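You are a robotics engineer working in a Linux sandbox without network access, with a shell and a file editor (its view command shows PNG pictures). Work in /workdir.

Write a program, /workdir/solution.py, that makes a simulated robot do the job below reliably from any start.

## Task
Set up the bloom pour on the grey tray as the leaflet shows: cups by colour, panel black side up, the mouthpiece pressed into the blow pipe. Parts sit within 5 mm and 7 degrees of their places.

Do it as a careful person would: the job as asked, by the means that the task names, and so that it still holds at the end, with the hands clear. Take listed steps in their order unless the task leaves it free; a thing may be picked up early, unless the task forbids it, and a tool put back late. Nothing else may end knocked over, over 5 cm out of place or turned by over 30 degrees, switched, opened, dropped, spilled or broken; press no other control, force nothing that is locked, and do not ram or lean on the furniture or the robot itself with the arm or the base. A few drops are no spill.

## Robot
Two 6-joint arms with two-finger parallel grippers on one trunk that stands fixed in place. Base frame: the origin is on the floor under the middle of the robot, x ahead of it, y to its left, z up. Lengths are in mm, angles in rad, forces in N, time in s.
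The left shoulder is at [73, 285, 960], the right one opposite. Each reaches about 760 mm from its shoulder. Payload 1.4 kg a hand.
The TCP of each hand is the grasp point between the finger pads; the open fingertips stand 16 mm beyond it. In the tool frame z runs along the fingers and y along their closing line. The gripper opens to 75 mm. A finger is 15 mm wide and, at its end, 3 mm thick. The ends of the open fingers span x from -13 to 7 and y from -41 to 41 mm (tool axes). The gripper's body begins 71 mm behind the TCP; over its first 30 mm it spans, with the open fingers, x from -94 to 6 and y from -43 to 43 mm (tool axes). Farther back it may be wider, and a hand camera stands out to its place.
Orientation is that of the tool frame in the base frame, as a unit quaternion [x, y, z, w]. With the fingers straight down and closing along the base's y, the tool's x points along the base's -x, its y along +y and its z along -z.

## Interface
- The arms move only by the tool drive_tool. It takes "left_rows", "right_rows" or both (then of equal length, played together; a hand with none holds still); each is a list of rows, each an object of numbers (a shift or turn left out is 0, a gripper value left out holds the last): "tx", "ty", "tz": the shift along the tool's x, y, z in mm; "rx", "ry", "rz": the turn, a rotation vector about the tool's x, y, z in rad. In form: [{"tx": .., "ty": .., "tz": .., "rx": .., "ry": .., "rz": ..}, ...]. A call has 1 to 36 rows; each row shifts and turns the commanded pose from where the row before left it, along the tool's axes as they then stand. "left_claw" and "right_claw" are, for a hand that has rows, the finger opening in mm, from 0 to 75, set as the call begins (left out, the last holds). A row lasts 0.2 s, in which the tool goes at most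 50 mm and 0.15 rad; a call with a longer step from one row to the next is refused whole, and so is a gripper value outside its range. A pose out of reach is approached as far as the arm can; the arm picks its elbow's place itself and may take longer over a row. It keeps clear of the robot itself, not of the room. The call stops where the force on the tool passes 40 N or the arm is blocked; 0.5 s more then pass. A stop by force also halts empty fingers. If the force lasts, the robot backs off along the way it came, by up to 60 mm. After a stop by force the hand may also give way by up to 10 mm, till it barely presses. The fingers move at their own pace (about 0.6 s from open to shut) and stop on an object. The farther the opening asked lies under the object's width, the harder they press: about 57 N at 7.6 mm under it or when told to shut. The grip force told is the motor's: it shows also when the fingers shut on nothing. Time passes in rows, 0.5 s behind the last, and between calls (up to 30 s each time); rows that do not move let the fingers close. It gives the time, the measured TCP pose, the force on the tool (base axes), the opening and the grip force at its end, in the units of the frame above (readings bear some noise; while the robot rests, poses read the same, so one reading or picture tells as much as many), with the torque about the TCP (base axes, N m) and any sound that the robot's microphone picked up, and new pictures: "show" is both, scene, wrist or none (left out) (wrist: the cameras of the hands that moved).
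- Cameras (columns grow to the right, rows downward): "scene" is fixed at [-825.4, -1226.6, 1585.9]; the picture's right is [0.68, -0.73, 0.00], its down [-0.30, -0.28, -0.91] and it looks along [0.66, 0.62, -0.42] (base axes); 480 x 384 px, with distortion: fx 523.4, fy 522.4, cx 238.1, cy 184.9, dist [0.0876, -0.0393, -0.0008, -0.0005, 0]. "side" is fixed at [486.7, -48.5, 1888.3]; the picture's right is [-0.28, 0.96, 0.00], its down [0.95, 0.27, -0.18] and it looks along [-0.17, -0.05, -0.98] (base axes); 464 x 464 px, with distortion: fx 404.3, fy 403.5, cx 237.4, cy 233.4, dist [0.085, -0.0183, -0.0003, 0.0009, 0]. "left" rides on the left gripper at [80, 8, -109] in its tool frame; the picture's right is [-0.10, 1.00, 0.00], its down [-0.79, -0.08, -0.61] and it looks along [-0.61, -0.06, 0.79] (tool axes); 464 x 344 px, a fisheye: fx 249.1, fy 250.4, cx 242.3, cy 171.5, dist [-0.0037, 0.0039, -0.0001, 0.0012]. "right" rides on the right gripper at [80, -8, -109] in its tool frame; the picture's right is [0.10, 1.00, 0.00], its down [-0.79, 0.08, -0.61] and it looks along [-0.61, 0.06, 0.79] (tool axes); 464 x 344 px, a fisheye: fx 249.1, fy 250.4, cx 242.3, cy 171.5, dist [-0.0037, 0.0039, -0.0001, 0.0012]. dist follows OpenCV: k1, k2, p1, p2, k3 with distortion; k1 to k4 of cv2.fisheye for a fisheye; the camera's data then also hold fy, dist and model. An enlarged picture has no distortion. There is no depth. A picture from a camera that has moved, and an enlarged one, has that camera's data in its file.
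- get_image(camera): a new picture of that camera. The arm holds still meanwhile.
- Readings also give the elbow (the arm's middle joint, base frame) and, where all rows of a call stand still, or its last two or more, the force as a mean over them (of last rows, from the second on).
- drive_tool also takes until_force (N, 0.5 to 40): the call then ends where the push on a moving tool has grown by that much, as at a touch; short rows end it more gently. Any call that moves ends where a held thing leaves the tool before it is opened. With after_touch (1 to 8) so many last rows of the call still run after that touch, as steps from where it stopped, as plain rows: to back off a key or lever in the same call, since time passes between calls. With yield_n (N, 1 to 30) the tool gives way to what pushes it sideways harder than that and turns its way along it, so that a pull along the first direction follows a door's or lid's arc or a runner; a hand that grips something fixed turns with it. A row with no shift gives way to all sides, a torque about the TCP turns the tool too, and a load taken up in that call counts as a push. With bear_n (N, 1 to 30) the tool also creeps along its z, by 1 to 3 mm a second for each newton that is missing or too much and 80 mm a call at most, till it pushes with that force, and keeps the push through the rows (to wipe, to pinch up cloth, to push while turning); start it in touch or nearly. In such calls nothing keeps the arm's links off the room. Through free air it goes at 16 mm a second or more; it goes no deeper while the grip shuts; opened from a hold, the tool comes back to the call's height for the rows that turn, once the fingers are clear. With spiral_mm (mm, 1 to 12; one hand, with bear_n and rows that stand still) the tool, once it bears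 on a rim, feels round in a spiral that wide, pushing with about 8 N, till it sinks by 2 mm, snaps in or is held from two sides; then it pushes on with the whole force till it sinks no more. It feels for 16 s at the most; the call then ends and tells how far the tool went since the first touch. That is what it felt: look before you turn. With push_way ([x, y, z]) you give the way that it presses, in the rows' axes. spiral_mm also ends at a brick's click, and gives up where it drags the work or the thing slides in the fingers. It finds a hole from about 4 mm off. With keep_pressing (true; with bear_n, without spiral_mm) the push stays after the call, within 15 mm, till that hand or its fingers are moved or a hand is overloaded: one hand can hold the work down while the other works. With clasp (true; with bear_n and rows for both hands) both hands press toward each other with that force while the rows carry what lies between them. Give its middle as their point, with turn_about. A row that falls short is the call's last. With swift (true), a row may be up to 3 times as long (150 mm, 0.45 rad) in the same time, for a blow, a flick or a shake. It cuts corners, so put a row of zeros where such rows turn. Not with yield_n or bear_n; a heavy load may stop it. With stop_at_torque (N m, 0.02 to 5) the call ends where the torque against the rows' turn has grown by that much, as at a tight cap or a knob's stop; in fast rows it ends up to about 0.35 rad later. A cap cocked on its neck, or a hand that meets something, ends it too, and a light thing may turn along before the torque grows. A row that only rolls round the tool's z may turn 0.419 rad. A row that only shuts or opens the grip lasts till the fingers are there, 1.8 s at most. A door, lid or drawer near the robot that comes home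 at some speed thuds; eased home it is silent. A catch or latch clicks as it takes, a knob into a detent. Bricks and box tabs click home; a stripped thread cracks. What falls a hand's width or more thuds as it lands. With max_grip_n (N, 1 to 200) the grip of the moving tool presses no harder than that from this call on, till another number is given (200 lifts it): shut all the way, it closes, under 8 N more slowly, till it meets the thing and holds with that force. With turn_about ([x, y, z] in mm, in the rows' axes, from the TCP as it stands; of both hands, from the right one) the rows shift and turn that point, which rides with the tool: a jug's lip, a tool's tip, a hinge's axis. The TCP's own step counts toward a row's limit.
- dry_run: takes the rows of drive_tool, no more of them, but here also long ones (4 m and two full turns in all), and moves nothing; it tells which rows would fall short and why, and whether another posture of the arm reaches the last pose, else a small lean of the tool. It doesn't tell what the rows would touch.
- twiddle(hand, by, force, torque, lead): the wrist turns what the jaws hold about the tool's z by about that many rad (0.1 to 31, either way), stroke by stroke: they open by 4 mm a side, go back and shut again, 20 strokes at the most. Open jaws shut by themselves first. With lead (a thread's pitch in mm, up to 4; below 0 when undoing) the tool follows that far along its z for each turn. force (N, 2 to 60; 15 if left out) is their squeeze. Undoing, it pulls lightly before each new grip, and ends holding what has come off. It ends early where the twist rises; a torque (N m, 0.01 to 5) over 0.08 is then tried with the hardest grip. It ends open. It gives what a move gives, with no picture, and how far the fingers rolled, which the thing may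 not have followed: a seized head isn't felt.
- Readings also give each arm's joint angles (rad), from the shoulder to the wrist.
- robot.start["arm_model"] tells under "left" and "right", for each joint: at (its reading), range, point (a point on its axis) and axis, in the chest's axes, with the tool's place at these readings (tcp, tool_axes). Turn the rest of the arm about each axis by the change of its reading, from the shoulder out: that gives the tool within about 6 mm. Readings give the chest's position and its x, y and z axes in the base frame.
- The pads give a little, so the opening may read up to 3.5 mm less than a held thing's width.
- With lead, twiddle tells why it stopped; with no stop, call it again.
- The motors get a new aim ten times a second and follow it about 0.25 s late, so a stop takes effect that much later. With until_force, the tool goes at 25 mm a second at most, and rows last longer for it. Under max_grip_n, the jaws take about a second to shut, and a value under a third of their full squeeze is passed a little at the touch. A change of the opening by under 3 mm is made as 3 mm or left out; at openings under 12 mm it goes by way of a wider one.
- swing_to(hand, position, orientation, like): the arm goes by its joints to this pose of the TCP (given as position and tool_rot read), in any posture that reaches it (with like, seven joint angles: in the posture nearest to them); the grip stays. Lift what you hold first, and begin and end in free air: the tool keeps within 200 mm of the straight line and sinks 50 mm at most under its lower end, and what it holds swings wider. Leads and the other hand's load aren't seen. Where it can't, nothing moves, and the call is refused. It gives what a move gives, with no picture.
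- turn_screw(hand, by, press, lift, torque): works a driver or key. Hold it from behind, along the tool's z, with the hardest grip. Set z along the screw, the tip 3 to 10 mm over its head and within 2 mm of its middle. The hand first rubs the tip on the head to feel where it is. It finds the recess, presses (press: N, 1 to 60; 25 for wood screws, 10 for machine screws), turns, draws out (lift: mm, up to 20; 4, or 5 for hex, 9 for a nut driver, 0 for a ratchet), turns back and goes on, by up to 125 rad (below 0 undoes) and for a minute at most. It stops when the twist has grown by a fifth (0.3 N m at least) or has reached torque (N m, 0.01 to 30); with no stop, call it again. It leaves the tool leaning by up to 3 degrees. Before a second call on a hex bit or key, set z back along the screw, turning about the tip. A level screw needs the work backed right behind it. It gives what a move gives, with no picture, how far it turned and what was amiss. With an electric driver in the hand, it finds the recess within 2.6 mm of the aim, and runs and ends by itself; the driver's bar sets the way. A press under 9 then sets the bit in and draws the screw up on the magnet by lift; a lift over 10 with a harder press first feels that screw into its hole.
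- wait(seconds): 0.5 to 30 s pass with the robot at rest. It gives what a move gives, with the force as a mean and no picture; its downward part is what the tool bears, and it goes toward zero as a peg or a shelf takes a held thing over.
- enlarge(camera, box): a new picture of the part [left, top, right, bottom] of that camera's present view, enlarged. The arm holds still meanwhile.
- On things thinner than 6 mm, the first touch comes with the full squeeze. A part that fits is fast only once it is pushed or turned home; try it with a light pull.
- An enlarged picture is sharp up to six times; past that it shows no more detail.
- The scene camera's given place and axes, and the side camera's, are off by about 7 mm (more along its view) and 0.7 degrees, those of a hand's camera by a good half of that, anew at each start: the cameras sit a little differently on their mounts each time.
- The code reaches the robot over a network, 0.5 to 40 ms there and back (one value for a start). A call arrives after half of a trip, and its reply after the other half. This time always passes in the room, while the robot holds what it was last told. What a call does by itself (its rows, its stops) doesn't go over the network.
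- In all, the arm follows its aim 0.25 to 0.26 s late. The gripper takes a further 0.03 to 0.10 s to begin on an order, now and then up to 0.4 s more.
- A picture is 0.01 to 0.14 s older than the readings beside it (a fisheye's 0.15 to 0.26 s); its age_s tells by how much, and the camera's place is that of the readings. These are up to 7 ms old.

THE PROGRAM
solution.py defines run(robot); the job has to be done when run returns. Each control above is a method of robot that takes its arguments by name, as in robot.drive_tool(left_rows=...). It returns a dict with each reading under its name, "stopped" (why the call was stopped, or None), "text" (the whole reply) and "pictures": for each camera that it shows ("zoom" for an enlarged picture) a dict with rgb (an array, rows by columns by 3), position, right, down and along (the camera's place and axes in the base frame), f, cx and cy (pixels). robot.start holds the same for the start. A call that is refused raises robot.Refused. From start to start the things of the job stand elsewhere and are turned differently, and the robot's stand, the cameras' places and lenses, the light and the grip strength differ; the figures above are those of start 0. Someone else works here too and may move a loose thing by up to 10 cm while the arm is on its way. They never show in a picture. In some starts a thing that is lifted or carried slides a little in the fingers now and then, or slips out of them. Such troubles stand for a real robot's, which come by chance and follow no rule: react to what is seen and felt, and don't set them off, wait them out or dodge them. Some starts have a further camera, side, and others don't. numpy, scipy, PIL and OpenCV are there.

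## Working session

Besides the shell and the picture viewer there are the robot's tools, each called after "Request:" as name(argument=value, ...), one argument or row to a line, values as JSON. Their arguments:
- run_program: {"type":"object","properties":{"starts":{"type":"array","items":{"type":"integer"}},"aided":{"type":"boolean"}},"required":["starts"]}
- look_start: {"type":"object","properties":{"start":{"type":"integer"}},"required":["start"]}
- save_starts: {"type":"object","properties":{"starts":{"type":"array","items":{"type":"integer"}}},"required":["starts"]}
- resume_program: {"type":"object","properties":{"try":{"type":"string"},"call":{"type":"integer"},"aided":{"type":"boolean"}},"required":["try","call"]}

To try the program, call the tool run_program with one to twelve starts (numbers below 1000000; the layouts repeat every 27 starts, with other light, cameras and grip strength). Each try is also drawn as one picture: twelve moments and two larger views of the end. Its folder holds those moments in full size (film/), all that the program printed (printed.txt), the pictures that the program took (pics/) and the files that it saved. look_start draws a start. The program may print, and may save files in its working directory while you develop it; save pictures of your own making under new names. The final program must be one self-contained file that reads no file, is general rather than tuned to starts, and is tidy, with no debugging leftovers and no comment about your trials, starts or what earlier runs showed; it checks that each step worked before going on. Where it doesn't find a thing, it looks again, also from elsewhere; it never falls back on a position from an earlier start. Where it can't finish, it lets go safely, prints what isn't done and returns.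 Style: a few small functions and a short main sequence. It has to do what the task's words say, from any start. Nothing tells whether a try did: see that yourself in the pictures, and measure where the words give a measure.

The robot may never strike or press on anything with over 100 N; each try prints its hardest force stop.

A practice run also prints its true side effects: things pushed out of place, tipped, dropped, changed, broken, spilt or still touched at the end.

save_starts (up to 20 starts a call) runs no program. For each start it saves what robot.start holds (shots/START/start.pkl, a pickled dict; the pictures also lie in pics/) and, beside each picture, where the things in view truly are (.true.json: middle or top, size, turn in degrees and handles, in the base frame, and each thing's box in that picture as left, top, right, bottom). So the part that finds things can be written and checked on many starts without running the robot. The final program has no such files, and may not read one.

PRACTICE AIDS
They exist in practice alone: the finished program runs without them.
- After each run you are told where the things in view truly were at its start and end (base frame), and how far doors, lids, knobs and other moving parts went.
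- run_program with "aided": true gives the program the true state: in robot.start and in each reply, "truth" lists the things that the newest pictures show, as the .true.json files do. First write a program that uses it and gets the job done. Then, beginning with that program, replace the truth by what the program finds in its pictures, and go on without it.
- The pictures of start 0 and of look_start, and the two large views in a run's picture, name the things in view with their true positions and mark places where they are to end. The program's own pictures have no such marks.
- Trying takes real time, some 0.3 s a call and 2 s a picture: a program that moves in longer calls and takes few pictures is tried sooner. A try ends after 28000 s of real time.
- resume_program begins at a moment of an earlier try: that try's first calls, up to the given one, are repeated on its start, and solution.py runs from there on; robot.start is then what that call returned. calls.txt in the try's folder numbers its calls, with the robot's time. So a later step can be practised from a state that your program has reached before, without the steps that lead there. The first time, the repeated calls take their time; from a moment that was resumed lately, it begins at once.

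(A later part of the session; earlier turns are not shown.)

```bash
cd /workdir && wc -l src/*.py && cat src/d_hand.py
```

```text
  157 src/a_geometry.py
  265 src/b_shapes.py
  192 src/c_vision.py
  297 src/d_hand.py
  254 src/e_bench.py
  289 src/f_find.py
  115 src/g_plan.py
  193 src/h_work.py
   60 src/i_main.py
 1822 total
# ---------------------------------------------------------------- one arm with its gripper and camera

TRAY_GUESS = (390.0, 70.0, 729.0)
PLATFORM = Solid(box((-300, -430, 797), (162, 430, 859)))
BACKLASH = np.array([3.0, 1.0, 1.0, 1.5, 2.5, 2.7]) / 1000
TRIM_SHARES = np.array([1.5, 1.0, 1.0, 10.0, 10.0, 3.0]) / 1000
STIFFNESS, FIRMEST_PUSH = np.array([80, 80, 80, 10, 10, 10]) * 1000, 30
STRIDES = np.cumsum([3, 4, 6] + [8] * 30)
ROW_KEYS = ("tx", "ty", "tz", "rx", "ry", "rz")

# What the arm's model may be off by: joint zeros, the shoulder's place and tilt, the gripper's seat,
# the lengths of the long links, and a small part of the joint angles that changes with every move.
ZEROS, PLACE, TILT, FLANGE, STRETCH, PLAY = (slice(*span) for span in itertools.pairwise((0, 6, 9, 11, 17, 19, 25)))
MODEL_DOUBT = np.r_[0.08, 0.03, 0.03, 0.045, 0.035, 0.035, 120, 160, 20, 0.008, 0.008,
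                    2, 2, 3, 0.006, 0.006, 0.006, 3, 3, np.full(6, 0.002)]


def usual_leads(angles):
    """How far (rad) an aim has to lie below or above each joint to move it against friction, which grows with its load."""
    reach, level = np.hypot(*forward(angles)[:2, 3]) / 100, abs(np.sin(angles[1:4].sum()))
    return np.array([[-7, -5.7 * reach, -19, -11 - 8 * level, -13, -10], [7, 4.0 * reach, 13, 10 + 8 * level, 12, 10]]) / 1000


class Hand:
    """Moves the tool to true poses in the tray's frame, and learns the arm's errors from pictures."""

    def __init__(self, robot, side):
        self.robot, self.side = robot, side
        self.sign = 1 if side == "left" else -1
        self.shoulder = np.add(robot.start["chest position"], (60, 300 * self.sign, 0))
        self.errors, self.covariance = np.zeros(len(MODEL_DOUBT)), np.diag(MODEL_DOUBT ** 2)
        self.reply = robot.start
        self.aim = self.angles = self.motor_angles()
        self.leads = usual_leads(self.angles)
        picture = robot.start["pictures"][side]
        camera = shift(picture["position"] - self.shoulder)
        camera[:3, :3] = Rotation.from_matrix(np.c_[picture["right"], picture["down"], picture["along"]]).as_matrix()
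        self.mount = inverse(forward(self.angles)) @ camera
        self.lens = View(picture, camera, gripper_shape(75).at(inverse(self.mount)))
        self.held, self.hold = None, None

    def motor_angles(self):
        angles = np.delete(self.reply[f"{self.side}_joint angles"], 2) - (0, 0, 0, 0, np.pi / 2, 0)
        return angles * (-self.sign, 1, 1, 1, -self.sign, -self.sign)

    @property
    def gap(self):
        return self.reply[f"{self.side}_finger_gap"]

    @property
    def squeeze(self):
        return self.reply[f"{self.side}_grasp_force"]

    @property
    def grips(self):
        width = self.held.kind.width if self.held else np.inf
        return max(0.4, width - 6) < self.gap < width + 3 and self.squeeze > 0.4

    def false_alarm(self, stopped):
        """The robot takes a light grip for a lost one now and then."""
        return "left the tool" in stopped and self.grips

    def root(self, errors):
        tilt = errors[..., TILT]
        return shift(self.shoulder - TRAY_GUESS + errors[..., PLACE]) @ turn(0, tilt[..., 0]) @ turn(1, tilt[..., 1])

    def pose_for(self, errors):
        flange = forward(self.angles + errors[..., ZEROS] + errors[..., PLAY], errors[..., STRETCH])
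        return self.root(errors) @ flange @ moved_by(errors[..., FLANGE])

    @property
    def pose(self):
        return self.pose_for(self.errors)

    @property
    def camera(self):
        return self.pose @ self.mount

    def angles_for(self, poses):
        errors = self.errors
        flange = inverse(self.root(errors)) @ poses @ inverse(moved_by(errors[FLANGE]))
        return backward(flange, errors[STRETCH]) - errors[ZEROS] - errors[PLAY]

    def own(self, position, yaw, pitch):
        """A tool pose given from the shoulder, with y and yaw (degrees) counted away from the other arm."""
        mirrored = np.multiply(position, (1, self.sign, 1))
        return self.root(self.errors) @ shift(mirrored) @ pointing(*np.radians([yaw * self.sign, pitch]))

    @property
    def rest(self):
        return self.own((220, 0, 60), 0, 25)

    def balls(self, angles, gap):
        """Centres and radii of balls that fill the lower arm and the gripper."""
        return arm_balls(self.root(self.errors), angles + self.errors[ZEROS], gap)

    def guard_room(self, angles, gap):
        """The room (mm) before the robot's own guard would keep the arm off its platform or its shoulder."""
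        centres, radii = arm_balls(np.eye(4), angles, gap)
        margins = np.where((radii > 11) & (radii < 14), 15, 9)
        margins[-len(CAMERA_BALLS):] = 2
        platform = PLATFORM.distance(centres + self.shoulder) - margins
        shoulder = np.linalg.norm(centres - np.clip(centres, -100 * Z, 20 * Z), axis=2) - np.interp(centres[..., 2], (-65, -25), (45, 68))
        return (np.minimum(platform, shoulder) - radii).min(1)

    # -- moving

    def play(self, aims, **options):
        """Sends joint aims as rows, split where a row would be too long; returns why the robot stopped early, if it did."""
        for _ in range(3):
            steps = step_between(forward(np.array([self.aim, *aims[:-1]])), forward(np.array(aims)))
            counts = np.ceil(np.linalg.norm(steps.reshape(-1, 2, 3), axis=2) / (48, 0.14)).max(1).clip(1).astype(int)
            aims = np.vstack([np.linspace(a, b, n + 1)[1:] for a, b, n in zip([self.aim, *aims], aims, counts)])
        for first in range(0, len(aims), 36):
            part = np.vstack([self.aim, aims[first:first + 36]])
            rows = [dict(zip(ROW_KEYS, step.tolist())) for step in step_between(forward(part[:-1]), forward(part[1:]))]
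            self.reply = self.robot.drive_tool(**{f"{self.side}_rows": rows}, **options)
            self.follow_readings(part)
            if stopped := self.reply["stopped"] or ("out of reach" in self.reply["text"] and "out of reach"):
                self.aim = self.motor_angles()
                self.slacken()
                return stopped
        return None

    def slacken(self):
        """Makes the present pose the commanded one, whatever the robot has made of the command."""
        position, orientation, like = (self.reply[f"{self.side}_{name}"] for name in ("position", "tool_rot", "joint angles"))
        with contextlib.suppress(self.robot.Refused):
            angles = self.motor_angles()
            self.reply = self.robot.swing_to(hand=self.side, position=position, orientation=orientation, like=like)
            self.follow_readings(angles[None])

    def follow_readings(self, aims):
        """Takes in the new joint readings; a link trails its motor by the backlash."""
        motors, before = self.motor_angles(), self.angles
        trailing = before
        for aim in aims:
            trailing = np.clip(trailing, aim - self.leads[1], aim - self.leads[0])
        way = np.sign(aims[-1] - trailing) * (np.abs(aims - aims[-1]).max(0) > 3 * self.leads[1])
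        self.angles = np.clip(np.where(way, motors - way * BACKLASH, before), motors - BACKLASH, motors + BACKLASH)
        self.aim = aims[-1]
        kept = np.exp(-np.abs(self.angles - before).sum() / 0.3)
        scale = np.ones(len(self.errors))
        scale[PLAY] = kept
        self.errors, self.covariance = self.errors * scale, self.covariance * np.outer(scale, scale)
        self.covariance += np.diag((1 - scale ** 2) * MODEL_DOUBT ** 2)

    def move(self, *waypoints, pace=30.0, rests=3):
        """Goes along straight lines, `pace` mm a row, each joint's aim leading it by what its friction takes."""
        poses = []
        for a, b in itertools.pairwise([self.pose, *waypoints]):
            count = int(way_length(a, b) / pace) + 1
            poses.extend(between(a, b, np.arange(1, count + 1) / count))
        path = self.angles_for(np.array(poses))
        if joint_room(path).min() < min(-0.02, joint_room(self.angles) - 0.02):
            raise NoWay(f"the {self.side} arm cannot reach")
        lead, aims = self.aim - self.angles, []
        for before, angles in itertools.pairwise([self.angles, *path]):
            self.leads = usual_leads(angles)
            lead = np.clip(lead + 8 * (angles - before), *self.leads)
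            aims.append(np.clip(angles + lead, JOINT_LOW, JOINT_HIGH))
        stopped = self.play(aims + aims[-1:] * rests)
        self.leads *= 0.75
        self.learn_leads(path[-1], np.abs(self.aim - self.angles) > self.leads[1])
        return stopped

    def learn_leads(self, wanted, pushed):
        """What a pushed joint falls short or overshoots corrects its lead, up to twice the usual one."""
        side = (self.aim > self.angles).astype(int), np.arange(6)
        self.leads[side] = np.where(pushed, self.aim - wanted + 0.6 * (wanted - self.angles), self.leads[side])
        most = 2 * usual_leads(self.angles)
        self.leads = np.clip(self.leads, most * [[1], [0]], most * [[0], [1]])

    def nudge(self, angles):
        """One short step of the joints that are off."""
        off = angles - self.angles
        pushed = np.abs(off) > 0.0012
        aim = np.where(pushed, angles + np.where(off > 0, self.leads[1], self.leads[0]), self.aim).clip(JOINT_LOW, JOINT_HIGH)
        before, stopped = self.angles, self.play([aim, aim])
        stuck = pushed & (np.abs(self.angles - before) < 0.0005)
        self.leads += 0.002 * stuck * [-1 * (off < 0), off > 0]
        self.learn_leads(angles, pushed & (np.abs(off) > 0.004) | pushed & ~stuck)
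        return stopped

    def trimmed(self, miss, point):
        """Joint angles that shift a point of the tool's frame a little, mostly by the wrist, whose steps are finest."""
        nudged = carry(forward(self.angles + self.errors[ZEROS] + 1e-5 * np.eye(7, 6)), [point])[:, 0]
        slopes = (nudged[:6] - nudged[6]).T / 1e-5
        gain = slopes.T * TRIM_SHARES[:, None] ** 2
        return self.angles + gain @ np.linalg.solve(slopes @ gain + np.diag([0.05, 0.05, 2]), miss)

    def close_in(self, goal, tolerance, point):
        angles = self.angles_for(goal)
        for _ in range(7):
            stopped = self.nudge(angles)
            if stopped and "blocked" not in stopped and not self.false_alarm(stopped):
                return False
            miss = (carry(goal, [point]) - carry(self.pose, [point]))[0]
            if np.linalg.norm(miss[:2]) < tolerance and abs(miss[2]) < tolerance + 1:
                return True
            fine = np.linalg.norm(miss[:2]) < 3 and abs(miss[2]) < tolerance + 1
            angles = self.trimmed(miss, point) if fine else self.angles_for(goal)
        return np.linalg.norm(miss) < tolerance + 2

    def creep(self, goal, tolerance=3.0, point=np.zeros(3), on_the_way=3.0):
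        """Goes straight in short steps, each held to the line by the readings; tells whether it got there.

        The tolerances (mm) are for a point of the tool's frame. What blocks the way feels only a few newtons.
        """
        start, length = self.pose, way_length(self.pose, goal)
        for gone in STRIDES[STRIDES < length - 1.5]:
            if not self.close_in(between(start, goal, gone / length), on_the_way, point):
                return False
        return self.close_in(goal, tolerance, point)

    def press_home(self):
        """Pushes down harder and harder; tells whether something snapped home or has had the firmest push.

        Each joint is given just its share of the force, since any push to the side would slide the tray.
        """
        start, trim, force, snapped_at = self.pose, 0, 0, np.inf
        while force < min(FIRMEST_PUSH, snapped_at + 4) and np.linalg.norm((self.pose - start)[:2, 3]) < 6:
            force += 2
            wanted = self.angles_for(raised(start, (self.pose - start)[2, 3]))
            trim += 0.6 * (wanted - self.angles)
            levers = (forward(wanted + 1e-5 * np.eye(6)) - forward(wanted))[:, 2, 3] / 1e-5
            aim = wanted + trim - force * levers / STIFFNESS
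            stopped = self.play([(self.aim + aim) / 2, aim, aim])
            if "snap" in self.reply["text"]:
                snapped_at = force
            if stopped:
                break
        self.play([*np.linspace(self.aim, self.angles_for(raised(self.pose, 0.25 * force)), 6)[1:]])
        return snapped_at < np.inf or force == FIRMEST_PUSH

    def grip(self, opening, force=200):
        """Sets the fingers, with the arm's joints slack."""
        self.leads = 0.75 * usual_leads(self.angles)
        self.slacken()
        self.play([self.aim] * 3, max_grip_n=force, **{f"{self.side}_claw": float(opening)})

    # -- seeing

    def sees(self, points):
        """Which points of the tool's frame lie within the camera's picture."""
        self.lens.pose = self.mount
        return self.lens.holds(self.lens.pixels(points))

    def picture(self, around=None):
        """The camera's view; with points given, an enlargement of the part that shows them."""
        gripper = gripper_shape(self.gap).at(inverse(self.mount))
        if around is None:
            return View(self.robot.get_image(camera=self.side)["pictures"][self.side], self.camera, gripper)
        self.lens.pose = self.camera
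        pixels = self.lens.pixels(np.asarray(around))
        half = np.clip(np.ptp(pixels, axis=0).max() / 2 + 8, 39, 170)
        middle = np.clip((pixels.min(0) + pixels.max(0)) / 2, half, self.lens.size - half - 1)
        box = [int(round(edge)) for edge in (*(middle - half), *(middle + half))]
        return View(self.robot.enlarge(camera=self.side, box=box)["pictures"]["zoom"], self.camera, gripper)

    def find_fingers(self):
        """Measures where the camera sits on the gripper; tells whether that worked."""
        view, fingers, here = self.picture(), gripper_shape(self.gap), np.eye(4)
        view.pose, view.screens = self.mount, ()
        steps = np.array([(*offset, 0, 0, 0) for offset in itertools.product(np.arange(-15, 15.1, 1.5), repeat=3)])
        starts = steps[np.argsort(-pose_scores([view], fingers, here, steps, (), 1))[:4]]
        fit = max((Fit([view], fingers, here, doubt(4, 0.3), (), FINE[2:], start) for start in starts), key=lambda fit: fit.seen)
        if fit.good:
            self.mount = inverse(fit.pose) @ self.mount
        return fit.good

    def sensitivity(self):
        """How the tray would seem to move for each error of the model."""
        nudged = self.pose_for(self.errors + 1e-5 * np.eye(len(self.errors)))
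        return step_between(np.eye(4), self.pose @ inverse(nudged)).T / 1e-5

    def learn(self, weight, pull, noise):
        """A Kalman update from what a fit tells about the tray's seeming pose."""
        slopes = self.sensitivity()
        gain = self.covariance @ slopes.T @ np.linalg.inv(np.eye(6) + weight @ (slopes @ self.covariance @ slopes.T + noise))
        self.errors = self.errors + gain @ pull
        self.covariance = self.covariance - gain @ weight @ slopes @ self.covariance
        self.covariance = (self.covariance + self.covariance.T) / 2

    def calibrate(self, views, landmarks, others, noise):
        """Corrects the model by landmarks in views just taken; `noise` is the doubt about their places."""
        slopes = self.sensitivity()
        for view in views:
            view.pose = self.camera
        fit = best_fit(views, landmarks, np.eye(4), slopes @ self.covariance @ slopes.T + noise, others)
        if fit.good:
            self.learn(fit.weight, fit.pull, noise + np.outer(fit.step, fit.step) * 0.01)
        return fit


FIT_NOISE = doubt(0.15, 0.04)
```

```bash
cd /workdir && cat src/e_bench.py src/f_find.py
```

```text
# ---------------------------------------------------------------- the parts and the ways to grasp them

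ALL_ROUND = np.radians(np.arange(0, 360, 15))


def grasps_from_above(heights, least, most, yaws=ALL_ROUND):
    """Grasps as (tool in the thing's frame, cost); the fingers close on a level line."""
    return [(shift(height * Z) @ pointing(yaw, np.radians(pitch)), abs(pitch) / 10 + rank / 2)
            for rank, height in enumerate(heights) for pitch in range(least, most + 1, 10) for yaw in yaws]


def grasps_at_rim():
    """The panel by its faces, near either end, with the rim well short of the palm."""
    grasps, rim = [], spokes(120) * (75, 110, 1)
    for end, angle, skew, roll in itertools.product((90, 270), range(-30, 51, 10), range(-40, 31, 10), (-90, 90)):
        point = (62, 96, 0) * turn(2, np.radians(end + angle))[:3, 0]
        inward = np.arctan2(-point[1], -point[0]) + np.radians(skew)
        tool = shift(point + 3 * Z) @ pointing(inward, np.pi / 2) @ turn(2, np.radians(roll))
        x, _, z = carry(inverse(tool), rim).T
        if z[(x < 7) & (x > finger_back(z))].min() > -28 and z[(x < 8) & (x > -94)].min() > -42:
            grasps.append((tool, (abs(angle) + abs(skew)) / 20))
    return grasps


def straight_postures(tools, on_tray):
    """Postures as (tools where the fingers shut or open, tools where they come and go, cost)."""
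    return [(tools, tools, 0)]


def tipped_postures(tools, on_tray):
    """The hand comes in steeply, and its lower finger tips the panel over the far edge of what it lies on."""
    ahead = turn(2, np.arctan2(tools[:, 1, 2], tools[:, 0, 2]))
    hinge, rim = ahead @ shift((80 if on_tray else 42) * X), shift(tools[:, :3, 3]) @ ahead @ shift(-20 * X)
    return [(hinge @ turn(1, np.radians(tip)) @ inverse(hinge) @ tools,
             rim @ shift(-10 * Z) @ turn(1, np.radians(tip + steeper)) @ shift(37.5 * Z) @ inverse(rim) @ tools, tip / 4)
            for tip, steeper in ((8, 4), (12, 10), (15, 4), (15, 11), (18, 4), (18, 10), (21, 4), (21, 11))]


@dataclass(eq=False)
class Kind:
    """`lift` frees it from its holder, `back` frees the fingers from it, `spins` counts its equal turns."""
    name: str
    count: int
    shape: Shape
    grasps: list
    width: float
    opening: float
    release: float
    force: float
    lift: float
    back: float
    spins: int
    holder: Shape = None
    postures: object = straight_postures

    def __post_init__(self):
        self.tools, self.costs = (np.array(column) for column in zip(*self.grasps))
        self.corners = np.vstack([solid.corners for solid in self.shape.solids])
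        self.skin = np.vstack([self.shape.outline(eye)[::6, POINT] for eye in 900 * (np.eye(3) + 0.1)])
        self.wobble = 2.5 if self.holder and self.postures is not tipped_postures else 0.3


def round_holder(radius, top):
    return Shape().body(lathe((radius, 0), (radius, top)), ANY)


CUP = Kind("cup", 5, cup_shape(), grasps_from_above([44, 52], -20, 50), 50, 68, 62, 20, 35, 45, 2)
BOTTLE = Kind("bottle", 1, bottle_shape(), grasps_from_above([42], -20, 50), 28, 56, 46, 15, 35, 60, 8)
POT = Kind("pot", 3, pot_shape(), grasps_from_above([56], -10, 40), 64.8, 75, 75, 1.2, 35, 35, 8)
PANEL = Kind("panel", 1, panel_shape(), grasps_at_rim(), 6, 75, 75, 200, 35, 45, 2,
             Shape().body(box((-50, -45, -55), (50, 45, 0))), tipped_postures)
STICK = Kind("stick", 5, stick_shape(), grasps_from_above([100, 88, 110, 119], 0, 70, (0, np.pi)), 2, 22, 16, 200, 45, 70, 2,
             stick_holder_shape())
PIPE = Kind("pipe", 1, pipe_shape(), grasps_from_above([137], 0, 60), 23, 44, 38, 15, 52, 45, 8, round_holder(15, 36))
MOUTHPIECE = Kind("mouthpiece", 1, mouthpiece_shape(), grasps_from_above([62], 0, 60), 11.6, 32, 26, 200, 47, 55, 8,
                  round_holder(13.7, 31))
KINDS = (POT, CUP, BOTTLE, PANEL, PIPE, STICK, MOUTHPIECE)


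class Thing:
    def __init__(self, kind, pose):
        self.kind, self.shape, self.paint, self.place = kind, kind.shape, None, None
        self.steady, self.shunned = True, np.zeros((2, len(kind.tools)))
        self.put(pose)

    def put(self, pose):
        self.pose, self.solids = pose, self.shape.at(pose)

    def __str__(self):
        return f"{self.paint} {self.kind.name}" if self.paint else self.kind.name


@dataclass(eq=False)
class Place:
    """Where a thing is to rest, on the tray or in a `base`; it goes `depth` deep into what holds it.

    `leeway` lists slightly different poses that the place also takes, which can be spent on reach.
    """
    offset: np.ndarray
    depth: float = 0.0
    tolerance: float = 1.5
    base: Thing = None
    paint: str = None
    snaps: bool = False
    leeway: tuple = ()

    @property
    def pose(self):
        return self.offset if self.base is None else self.base.pose @ self.offset


# ---------------------------------------------------------------- the bench, and free ways over it

BOARD = np.array([175.0, 415.0, 0.0])
AMPLE, TIGHT = 16.0, 1.0


def over_tray(points):
    return (np.abs(points[..., :2]) < (150, 165)).all(-1)


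def surroundings():
    """The board, the side wall, the post, the leaflet with the shelf behind it, and the cloths."""
    boxes = [((-200, -900, -60), (600, 900, 0)), ((-600, 440, -60), (600, 600, 900)), ((50, -500, 0), (100, -451, 900)),
             ((210, 215, 0), (500, 440, 95)), ((265, -500, 0), (500, -200, 95))]
    leaflet = [(x, y, z) for x, z in ((212, 0), (212, 10), (420, 370), (600, 370), (600, 0)) for y in (-215, 215)]
    return [Solid(box(*corners)) for corners in boxes] + [Solid(np.array(leaflet, float))]


class Bench:
    """What is known of the things and obstacles, and the two hands that work among them."""

    def __init__(self, hands):
        self.hands, self.things = hands, []
        self.marks, raised_parts = tray_shape()
        self.fixtures, self.room = list(raised_parts.solids), surroundings()
        self.holders, self.homes = [], {kind: [] for kind in KINDS}
        self.unexplored = [Solid(box(-BOARD, BOARD + 140 * Z))]
        self.random = np.random.default_rng(0)

    def add(self, thing):
        self.things.append(thing)
        if thing.kind.holder:
            self.holders += thing.kind.holder.at(thing.pose)
        self.homes[thing.kind].append(thing.pose)

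    def follow_loads(self):
        for hand in self.hands:
            if hand.held:
                hand.held.put(hand.pose @ hand.hold)

    def all(self, kind):
        return [thing for thing in self.things if thing.kind is kind]

    def other(self, hand):
        return next(each for each in self.hands if each is not hand)

    def solids(self, *without):
        things = [thing for thing in self.things if thing not in without]
        return [solid for thing in things for solid in thing.solids] + self.holders

    def robot_parts(self, hand):
        """The other arm and the platform that carries both."""
        other = self.other(hand)
        centres, radii = other.balls(other.angles, other.gap)
        other_arm = Solid((centres[:, None] + (radii[:, None, None] + 15) * np.vstack([np.eye(3), -np.eye(3)])).reshape(-1, 3))
        return [other_arm, PLATFORM.at(hand.root(hand.errors) @ shift(-hand.shoulder))]

    def obstacles(self, hand, *without):
        return self.solids(*without) + self.fixtures + self.room + self.unexplored + self.robot_parts(hand)

    def slack(self, hand, poses, gap, obstacles, load=None):
        """The room (mm) that each tool pose leaves to obstacles and to the limits of the joints."""
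        angles = hand.angles_for(poses)
        slack = np.minimum(AMPLE, 70 * joint_room(angles))
        reachable = slack > -3
        if not reachable.any():
            return slack
        centres, radii = hand.balls(angles[reachable], gap)
        radii = radii + np.clip(radii - 8, 0, 3)
        if load is not None:
            centres, radii = np.hstack([centres, carry(poses[reachable], load)]), np.r_[radii, np.zeros(len(load))]
        free = np.full(centres.shape[:2], AMPLE)
        low, high = centres - (radii + AMPLE)[:, None], centres + (radii + AMPLE)[:, None]
        lowest, highest = low.min(1), high.max(1)
        for solid in obstacles:
            rows = np.flatnonzero(((lowest < solid.high) & (highest > solid.low)).all(1))
            if len(rows):
                row, ball = np.nonzero(((low[rows] < solid.high) & (high[rows] > solid.low)).all(2))
                near = rows[row], ball
                free[near] = np.minimum(free[near], solid.distance(centres[near]) - radii[ball])
        slack[reachable] = np.minimum.reduce([slack[reachable], hand.guard_room(angles[reachable], gap), free.min(1)])
        return slack

    def stations(self, hand, ends):
        """Poses that a way between two ends may pass through, none tilted otherwise than the ends."""
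        poses = [raised(end, height) for end in ends for height in (30, 70, 120)]
        root, swings = hand.root(hand.errors), hand.angles_for(ends)[:, 0]
        for k in range(80):
            end, swing = ends[k % 2], self.random.uniform(swings.min() - 0.2, swings.max() + 0.2)
            far = turn(2, swing - swings[k % 2] + self.random.normal(0, 0.7)) @ end
            far[:3, 3] = (root @ turn(2, swing) @ shift((self.random.uniform(220, 560), 0, self.random.uniform(-110, 60))))[:3, 3]
            near = turn(2, self.random.normal(0, 0.25)) @ end
            near[:3, 3] = 0.9 * end[:3, 3] + 0.1 * root[:3, 3] + self.random.normal((0, 0, 20), 30)
            poses += [far, near]
        return np.array(poses)

    def route(self, *trip):
        """A way with as much room as can be found; empty if there is none."""
        return next(filter(None, (self.route_with(room, *trip) for room in (13, 10, 7))), [])

    def route_with(self, room, hand, start, goal, gap, thing=None, hold=None):
        """The shortest way through random stations that leaves so much room (mm), except near its ends."""
        load = None if thing is None else carry(hold, thing.kind.skin)
        obstacles, ends = self.obstacles(hand, thing), np.array([start, goal])
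        at_ends = self.slack(hand, ends, gap, obstacles, load)

        def free(poses):
            away = np.linalg.norm(poses[:, None, :3, 3] - ends[:, :3, 3], axis=2)
            wanted = np.minimum((at_ends + 0.1 * away).min(1) - 1, room)
            return self.slack(hand, poses, gap, obstacles, load) >= wanted

        def passable(a, b):
            poses = between(nodes[a], nodes[b], np.linspace(0, 1, int(lengths[a, b] / 14) + 2))
            return np.abs(np.diff(hand.angles_for(poses), axis=0)).max() < 0.4 and free(poses).all()

        stations = self.stations(hand, ends)
        nodes = np.vstack([ends, stations[free(stations)][:50]])
        steps = step_between(nodes[:, None], nodes[None])
        lengths = np.linalg.norm(steps[..., :3], axis=2) + 150 * np.linalg.norm(steps[..., 3:], axis=2) + 20
        checked = set()
        while (before := dijkstra(lengths, indices=0, return_predecessors=True)[1])[1] >= 0:
            way = [1]
            while way[0]:
                way.insert(0, before[way[0]])
            blocked = next((leg for leg in itertools.pairwise(way) if leg not in checked and not (checked.add(leg) or passable(*leg))), None)
            if blocked is None:
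                return list(nodes[way[1:]])
            lengths[blocked] = lengths[blocked[::-1]] = np.inf
        return []

    def travel(self, hand, goal, **options):
        for _ in range(6):
            if way := self.route(hand, hand.pose, goal, hand.gap, hand.held, hand.hold):
                stopped = hand.move(*way, **options)
                if not stopped:
                    return
                if not hand.false_alarm(stopped):
                    raise (NoWay if stopped == "out of reach" else Trouble)(f"the {hand.side} arm was stopped: {stopped}")
        raise NoWay(f"the {hand.side} arm finds no free way")

    def park(self, hand):
        if apart(hand.pose, hand.rest) > 25:
            self.travel(hand, hand.rest, rests=0)
# ---------------------------------------------------------------- looking, and finding the tray and the parts

def find_tray(bench, hand):
    """Finds the tray under the hand, and so gives the arm's model its first correction."""
    for position, yaw in (((220, -200, 40), -20), ((280, -260, 50), -40), ((200, -120, 50), 0)):
        hand.move(hand.own(position, yaw, 0))
        if not hand.find_fingers():
            continue
        view, offsets, guesses = hand.picture(), grid_offsets(140, 180, 5), []
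        for turned in turn(2, np.radians(np.arange(-12, 13, 3))):
            scores = match_scores(view, placed(bench.marks.outline(view.pose[:3, 3])[::4], turned), 3, offsets)
            guesses.append((scores.max(), shift(offsets[scores.argmax()]) @ turned))
        pose = max(guesses, key=lambda guess: guess[0])[1]
        for _ in range(2):
            fit = Fit([view], bench.marks, pose, doubt(20, 5), (), WIDE)
            pose = fit.pose
        if fit.seen > 150 and fit.share > 0.55:
            weight, camera = np.linalg.inv(doubt(3, 1)), inverse(pose) @ view.pose
            for k in range(4):
                hand.learn(weight, weight @ step_between(np.eye(4), hand.camera @ inverse(camera)), doubt(8 / 2 ** k, 3 / 2 ** k))
            hand.calibrate([view], bench.marks, (), FIT_NOISE)
            return
    raise Trouble("the tray was not found")


def glance(bench, hand, points=None):
    """The hand's picture, or its part round some points, with all that the robot itself screens."""
    view = hand.picture(points)
    view.screens += [solid.at(inverse(view.pose)) for solid in bench.robot_parts(hand)]
    return view


def look(bench, hand, points=np.zeros((0, 3))):
    """A picture, and an enlargement of the points if it shows them; both correct the arm's model."""
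    views = [glance(bench, hand)]
    if len(shown := points[views[0].holds(views[0].pixels(points), -10)]) > 1:
        views.append(glance(bench, hand, shown))
    bench.follow_loads()
    hand.calibrate(views, bench.marks, bench.solids(), FIT_NOISE)
    bench.follow_loads()
    standing = [thing for thing in bench.things if thing.kind in (CUP, POT, BOTTLE) and thing.steady]
    hand.calibrate(views[:1], together(standing), bench.solids(*standing) + bench.fixtures, doubt(0.8, 0.15))
    for view in views:
        view.pose = hand.camera
    bench.follow_loads()
    return views


def together(things):
    shape = Shape()
    for thing in things:
        shape.add(thing.shape, thing.pose)
    return shape


SIGHT = np.array([-0.34, 0.0, 0.94])


def go_to_see(bench, hand, points, distance, earlier=(), *without):
    """Takes the hand to where it sees the points and the tray well, away from the places of earlier views."""
    middle = np.mean(points, 0)
    turns = np.array([pointing(yaw, pitch) for yaw in ALL_ROUND for pitch in np.radians((-30, -15, 0, 15, 30, 45))])
    poses = np.vstack([shift(middle) @ turns @ shift(-share * distance * SIGHT - hand.mount[:3, 3]) for share in (0.85, 1, 1.2)])
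    poses = poses[bench.slack(hand, poses, hand.gap, bench.obstacles(hand)) > 10]
    marks, solids, costs = bench.marks.outline(900 * Z)[::12, POINT], bench.solids(*without) + bench.robot_parts(hand), []
    for pose in poses:
        hand.lens.pose = pose @ hand.mount
        eye = hand.lens.pose[:3, 3]
        shown, tray = (np.mean(hand.lens.shows(each, 10) & ~hidden(each, eye, solids, 0)) for each in (points, marks))
        sameness = sum(np.exp(-np.linalg.norm(eye - view.pose[:3, 3]) / 90) for view in earlier)
        effort = np.linalg.norm(step_between(hand.pose, pose) * np.repeat((1, 150), 3)) / 1500
        slant = 1 - unit(eye - middle)[2]
        costs.append(2 * sameness + effort + 2 * slant + np.linalg.norm(eye - middle) / distance - 2 * min(0.4, tray) - 3 * shown)
    for pose in poses[np.argsort(costs)[:5]]:
        try:
            bench.travel(hand, pose)
        except NoWay:
            continue
        return
    raise NoWay(f"the {hand.side} arm finds no place to look from")


def look_over(bench, hand, spot, half, earlier, *without):
    """A picture of a square of the board."""
    go_to_see(bench, hand, patch(spot, half), 220 + half, earlier, *without)
    return look(bench, hand)[0]


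def patch(middle, half):
    return grid_offsets(half, half, half / 2) + (*middle[:2], 20)


def explore(bench, hand):
    """Calibrates the arm over the tray, and returns views of its side of the board."""
    find_tray(bench, hand)
    views = []
    for x, y in ((0, 0), (0, 60), (-60, 290), (60, 290), (-60, 310), (80, 310)):
        views.append(look_over(bench, hand, (x, y * hand.sign), 105, views))
    bench.park(hand)
    return views


TILE = 45


def within_sight(views, point):
    return [view for view in views if np.linalg.norm(view.pose[:3, 3] - point) < 520]


def likely_poses(views, shape, tiles, yaws, others):
    """For each tile and yaw the pose where the shape matches the views best; the best come first."""
    offsets, guesses = grid_offsets(TILE // 2 - 1, TILE // 2 - 1, 3), []
    for tile, yaw in itertools.product(tiles, yaws):
        pose, scores = shift(tile) @ turn(2, yaw), np.zeros(len(offsets))
        for view in within_sight(views, tile):
            edges = visible_edges(view, shape, pose, others)
            sparse = edges[::len(edges) // 60 + 1]
            if len(edges):
                scores += match_scores(view, placed(sparse, pose), 2, offsets) * len(edges) / len(sparse)
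        guesses.append((-scores.max(), shift(offsets[scores.argmax()]) @ pose))
    return [pose for _, pose in sorted(guesses, key=lambda guess: guess[0])]


def search(bench, views, kind, shape, tiles, count, *without):
    """The poses of up to `count` upright things of a shape, apart from the things already known."""
    others, tried, found = bench.solids(*without), [np.full(3, np.inf)], []
    taken = [thing.pose[:3, 3] for thing in bench.things if thing not in without]
    yaws = np.arange(0, np.pi, np.pi / 5) if kind in (PANEL, STICK) else [0]
    for pose in likely_poses(views, shape, tiles, yaws, others):
        if len(tried) <= 2 * count + 6 and np.linalg.norm(np.array(tried) - pose[:3, 3], axis=1).min() > 9:
            tried.append(pose[:3, 3])
            near = within_sight(views, pose[:3, 3])
            fit = Fit(near, shape, pose, doubt((5, 5, 0.5), (0.3, 0.3, 15)), others)
            fit = Fit(near, shape, fit.pose, doubt((5, 5, 0.5), (0.3, 0.3, 15)), others)
            match = pose_scores(near, shape, fit.pose, np.zeros((1, 6)), others, 0.5)[0]
            if fit.seen > 60 and fit.share > 0.55 and match > 0.28 * fit.expected:
                found.append((match * fit.share, upright(fit.pose)))
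    poses = []
    for _, pose in sorted(found, key=lambda each: -each[0]):
        if len(poses) < count and all(np.linalg.norm(pose[:3, 3] - spot) > 22 for spot in taken):
            poses.append(pose)
            taken.append(pose[:3, 3])
    return poses


LID_COLOURS = {"yellow": (0.9, 0.9, 0.2), "pink": (0.85, 0.2, 0.45), "purple": (0.4, 0.25, 0.75),
               "white": (1, 1, 1), "black": (0.2, 0.2, 0.2)}


def lid_colour(bench, views, cup):
    """The colour of the lid's middle against its white rim, from the views that glint least."""
    ratios = []
    for view in within_sight(views, cup.pose[:3, 3]):
        circles = [carry(cup.pose, radius * spokes(24) + 50 * Z) for radius in (15.5, 22)]
        shown = view.shows(circles[1]) & ~hidden(circles[1], view.pose[:3, 3], bench.solids(cup), 1)
        if shown.mean() > 0.6:
            middle, rim = (np.median(view.colours(view.pixels(circle[shown])), 0) for circle in circles)
            ratios.append(middle / rim)
    return np.percentile(ratios, 25, axis=0) if ratios else np.full(3, 0.6)


def with_slot_found(views, pose, others):
    """The pose of a cup, turned to where the views from above show its slot."""
    steps = np.outer(np.radians(sorted(range(-90, 90, 3), key=abs)), np.r_[0, 0, 0, Z])
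    steep = [view for view in views if unit(view.pose[:3, 3] - carry(pose, [50 * Z])[0])[2] > 0.3]
    return pose @ moved_by(steps[pose_scores(steep, slot_shape(), pose, steps, others, 0.8).argmax()])


def name_cups(bench, views):
    cups = bench.all(CUP)
    colours = np.array([lid_colour(bench, views, cup) for cup in cups])
    for k, paint in zip(*linear_sum_assignment(((colours[:, None] - list(LID_COLOURS.values())) ** 2).sum(2))):
        cup = cups[k]
        cup.paint = list(LID_COLOURS)[paint]
        cup.shape = cup_shape(cup.paint, slot=True)
        cup.put(with_slot_found(within_sight(views, cup.pose[:3, 3]), cup.pose, bench.solids(cup)))


def reconcile(bench, views):
    """Lets the views and the things found in them correct each other."""
    landmarks = together(bench.things).add(bench.marks)
    for view in views:
        if (fit := Fit([view], landmarks, np.eye(4), doubt(2, 0.4), bench.holders)).good:
            view.pose = inverse(fit.pose) @ view.pose
    for thing in bench.things:
        near = within_sight(views, thing.pose[:3, 3])
        if thing.kind is STICK:
            follow_holder(bench, near, thing)
        elif (fit := Fit(near, thing.shape, thing.pose, doubt((2, 2, 0.2), (0.2, 0.2, 4)), bench.solids(thing))).good:
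            thing.put(upright(fit.pose))


def find_things(bench, views, tiles):
    """Adds the things that are still missing, as far as the views show them; tells whether all are there."""
    for kind in KINDS * 2:
        if (missing := kind.count - len(bench.all(kind))):
            shape = Shape().add(kind.shape).add(kind.holder or Shape())
            height = -min((solid.low[2] for solid in shape.solids))
            for pose in search(bench, views, kind, kind.shape if height else shape, tiles + height * Z, missing):
                bench.add(Thing(kind, pose))
            reconcile(bench, views)
    return all(len(bench.all(kind)) == kind.count for kind in KINDS)


def survey(bench):
    """Finds the tray and every part, with more views of the board for as long as a part is missing."""
    views = [view for hand in bench.hands for view in explore(bench, hand)]
    tiles = grid_offsets(4 * TILE, 10 * TILE, TILE)
    beside_tray = tiles[np.abs(tiles[:, 1]) > 150]
    for y in (380, 230, 300, 80, None):
        if find_things(bench, views, beside_tray if y == 380 else tiles):
            name_cups(bench, views)
            bench.unexplored = []
            return
        for hand in bench.hands if y else ():
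            for x in (-100, 100):
                views.append(look_over(bench, hand, (x, y * hand.sign), 70, views))
            bench.park(hand)
    raise Trouble("not found: " + ", ".join(kind.name for kind in KINDS if len(bench.all(kind)) < kind.count))


# ---------------------------------------------------------------- keeping track of the parts

def outline_points(thing):
    return carry(thing.pose, thing.kind.skin)


def follow_holder(bench, views, stick):
    """A stick's own outline tells little of its turn, but the holder that it stands in does."""
    foot = carry(stick.pose, [15 * Z])
    others = [solid for solid in bench.solids() if solid.distance(foot)[0] > 0 or solid in stick.solids]
    fit = best_fit(views, STICK.holder, upright(stick.pose), doubt((2.5, 2.5, 1), (0.3, 0.3, 6)), others)
    if fit.good:
        stick.put(upright(fit.pose))


def refit(bench, views, thing):
    """Measures a resting thing anew, near where it was; returns the fit."""
    others, wobble = bench.solids(thing) + bench.fixtures, thing.kind.wobble
    if thing.kind is STICK and not (thing.place and thing.place.base):
        follow_holder(bench, views, thing)
    spread = doubt((2.5, 2.5, 1), (wobble, wobble, 0.7 if thing.kind is STICK else 5))
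    fit = best_fit(views, thing.shape, thing.pose, spread, others)
    if fit.good and thing.kind is CUP:
        turned = with_slot_found(views, fit.pose, others)
        fit = Fit(views, thing.shape, turned, doubt(1, (0.2, 0.2, 4)), others)
    if fit.good:
        thing.put(fit.pose)
        thing.steady = True
    return fit


def measure_hold(bench, views, hand):
    """Measures how the thing sits in the fingers.

    It can slide along the pads and swing about their line, which shows only as long as its foot is in the picture.
    """
    thing = hand.held
    squeeze = np.diag([1, 0.95 if thing.kind is POT else 1, 1, 1])
    shape = Shape().add(thing.shape, squeeze @ hand.hold)
    free = 1 if hand.sees(hand.hold[:3, 3]) else 0.1
    spread = doubt(3, 1.2) if thing.kind is PANEL else doubt((1.5 * free, 0.6, 1.5 * free), (0.8, 2.5 * free, 1))
    fit = best_fit(views, shape, hand.pose, spread, bench.solids(thing) + bench.fixtures)
    if fit.good:
        hand.hold = inverse(hand.pose) @ fit.pose @ hand.hold
        thing.put(hand.pose @ hand.hold)
    return fit


def relocate(bench, thing):
    """Looks for a thing that is not where it was: around that place first, then all over the board."""
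    last, views, thing.steady = thing.pose[:3, 3] * (1, 1, 0), [], False
    height = 55 if thing.kind is PANEL else 0
    bench.unexplored = [Solid(box(last - (130, 130, 0), last + (130, 130, height + np.ptp(thing.kind.corners[:, 2]))))]
    tiles = grid_offsets(4 * TILE, 10 * TILE, TILE)
    tiles[:, 2] = height or FLOOR * over_tray(tiles)
    hands = sorted(bench.hands, key=lambda hand: -hand.sign * last[1])
    looks = [(hands[0], last)] * 3 + [(hand, (x, y * hand.sign)) for hand in hands for y in (300, 60) for x in (-70, 70)]
    for count, (hand, spot) in enumerate(looks):
        bench.park(bench.other(hand))
        views.append(look_over(bench, hand, spot, 100, views, thing))
        near = tiles[np.linalg.norm(tiles - last, axis=1) < (170 if count < 3 else 1000)]
        shape = cup_shape(thing.paint) if thing.kind is CUP else thing.shape
        for pose in search(bench, views, thing.kind, shape, near, 1, thing) if count else ():
            thing.put(pose)
            thing.place, bench.unexplored = None, []
            refit(bench, views, thing)
            return
    raise Lost(f"the {thing} was not found again")
```

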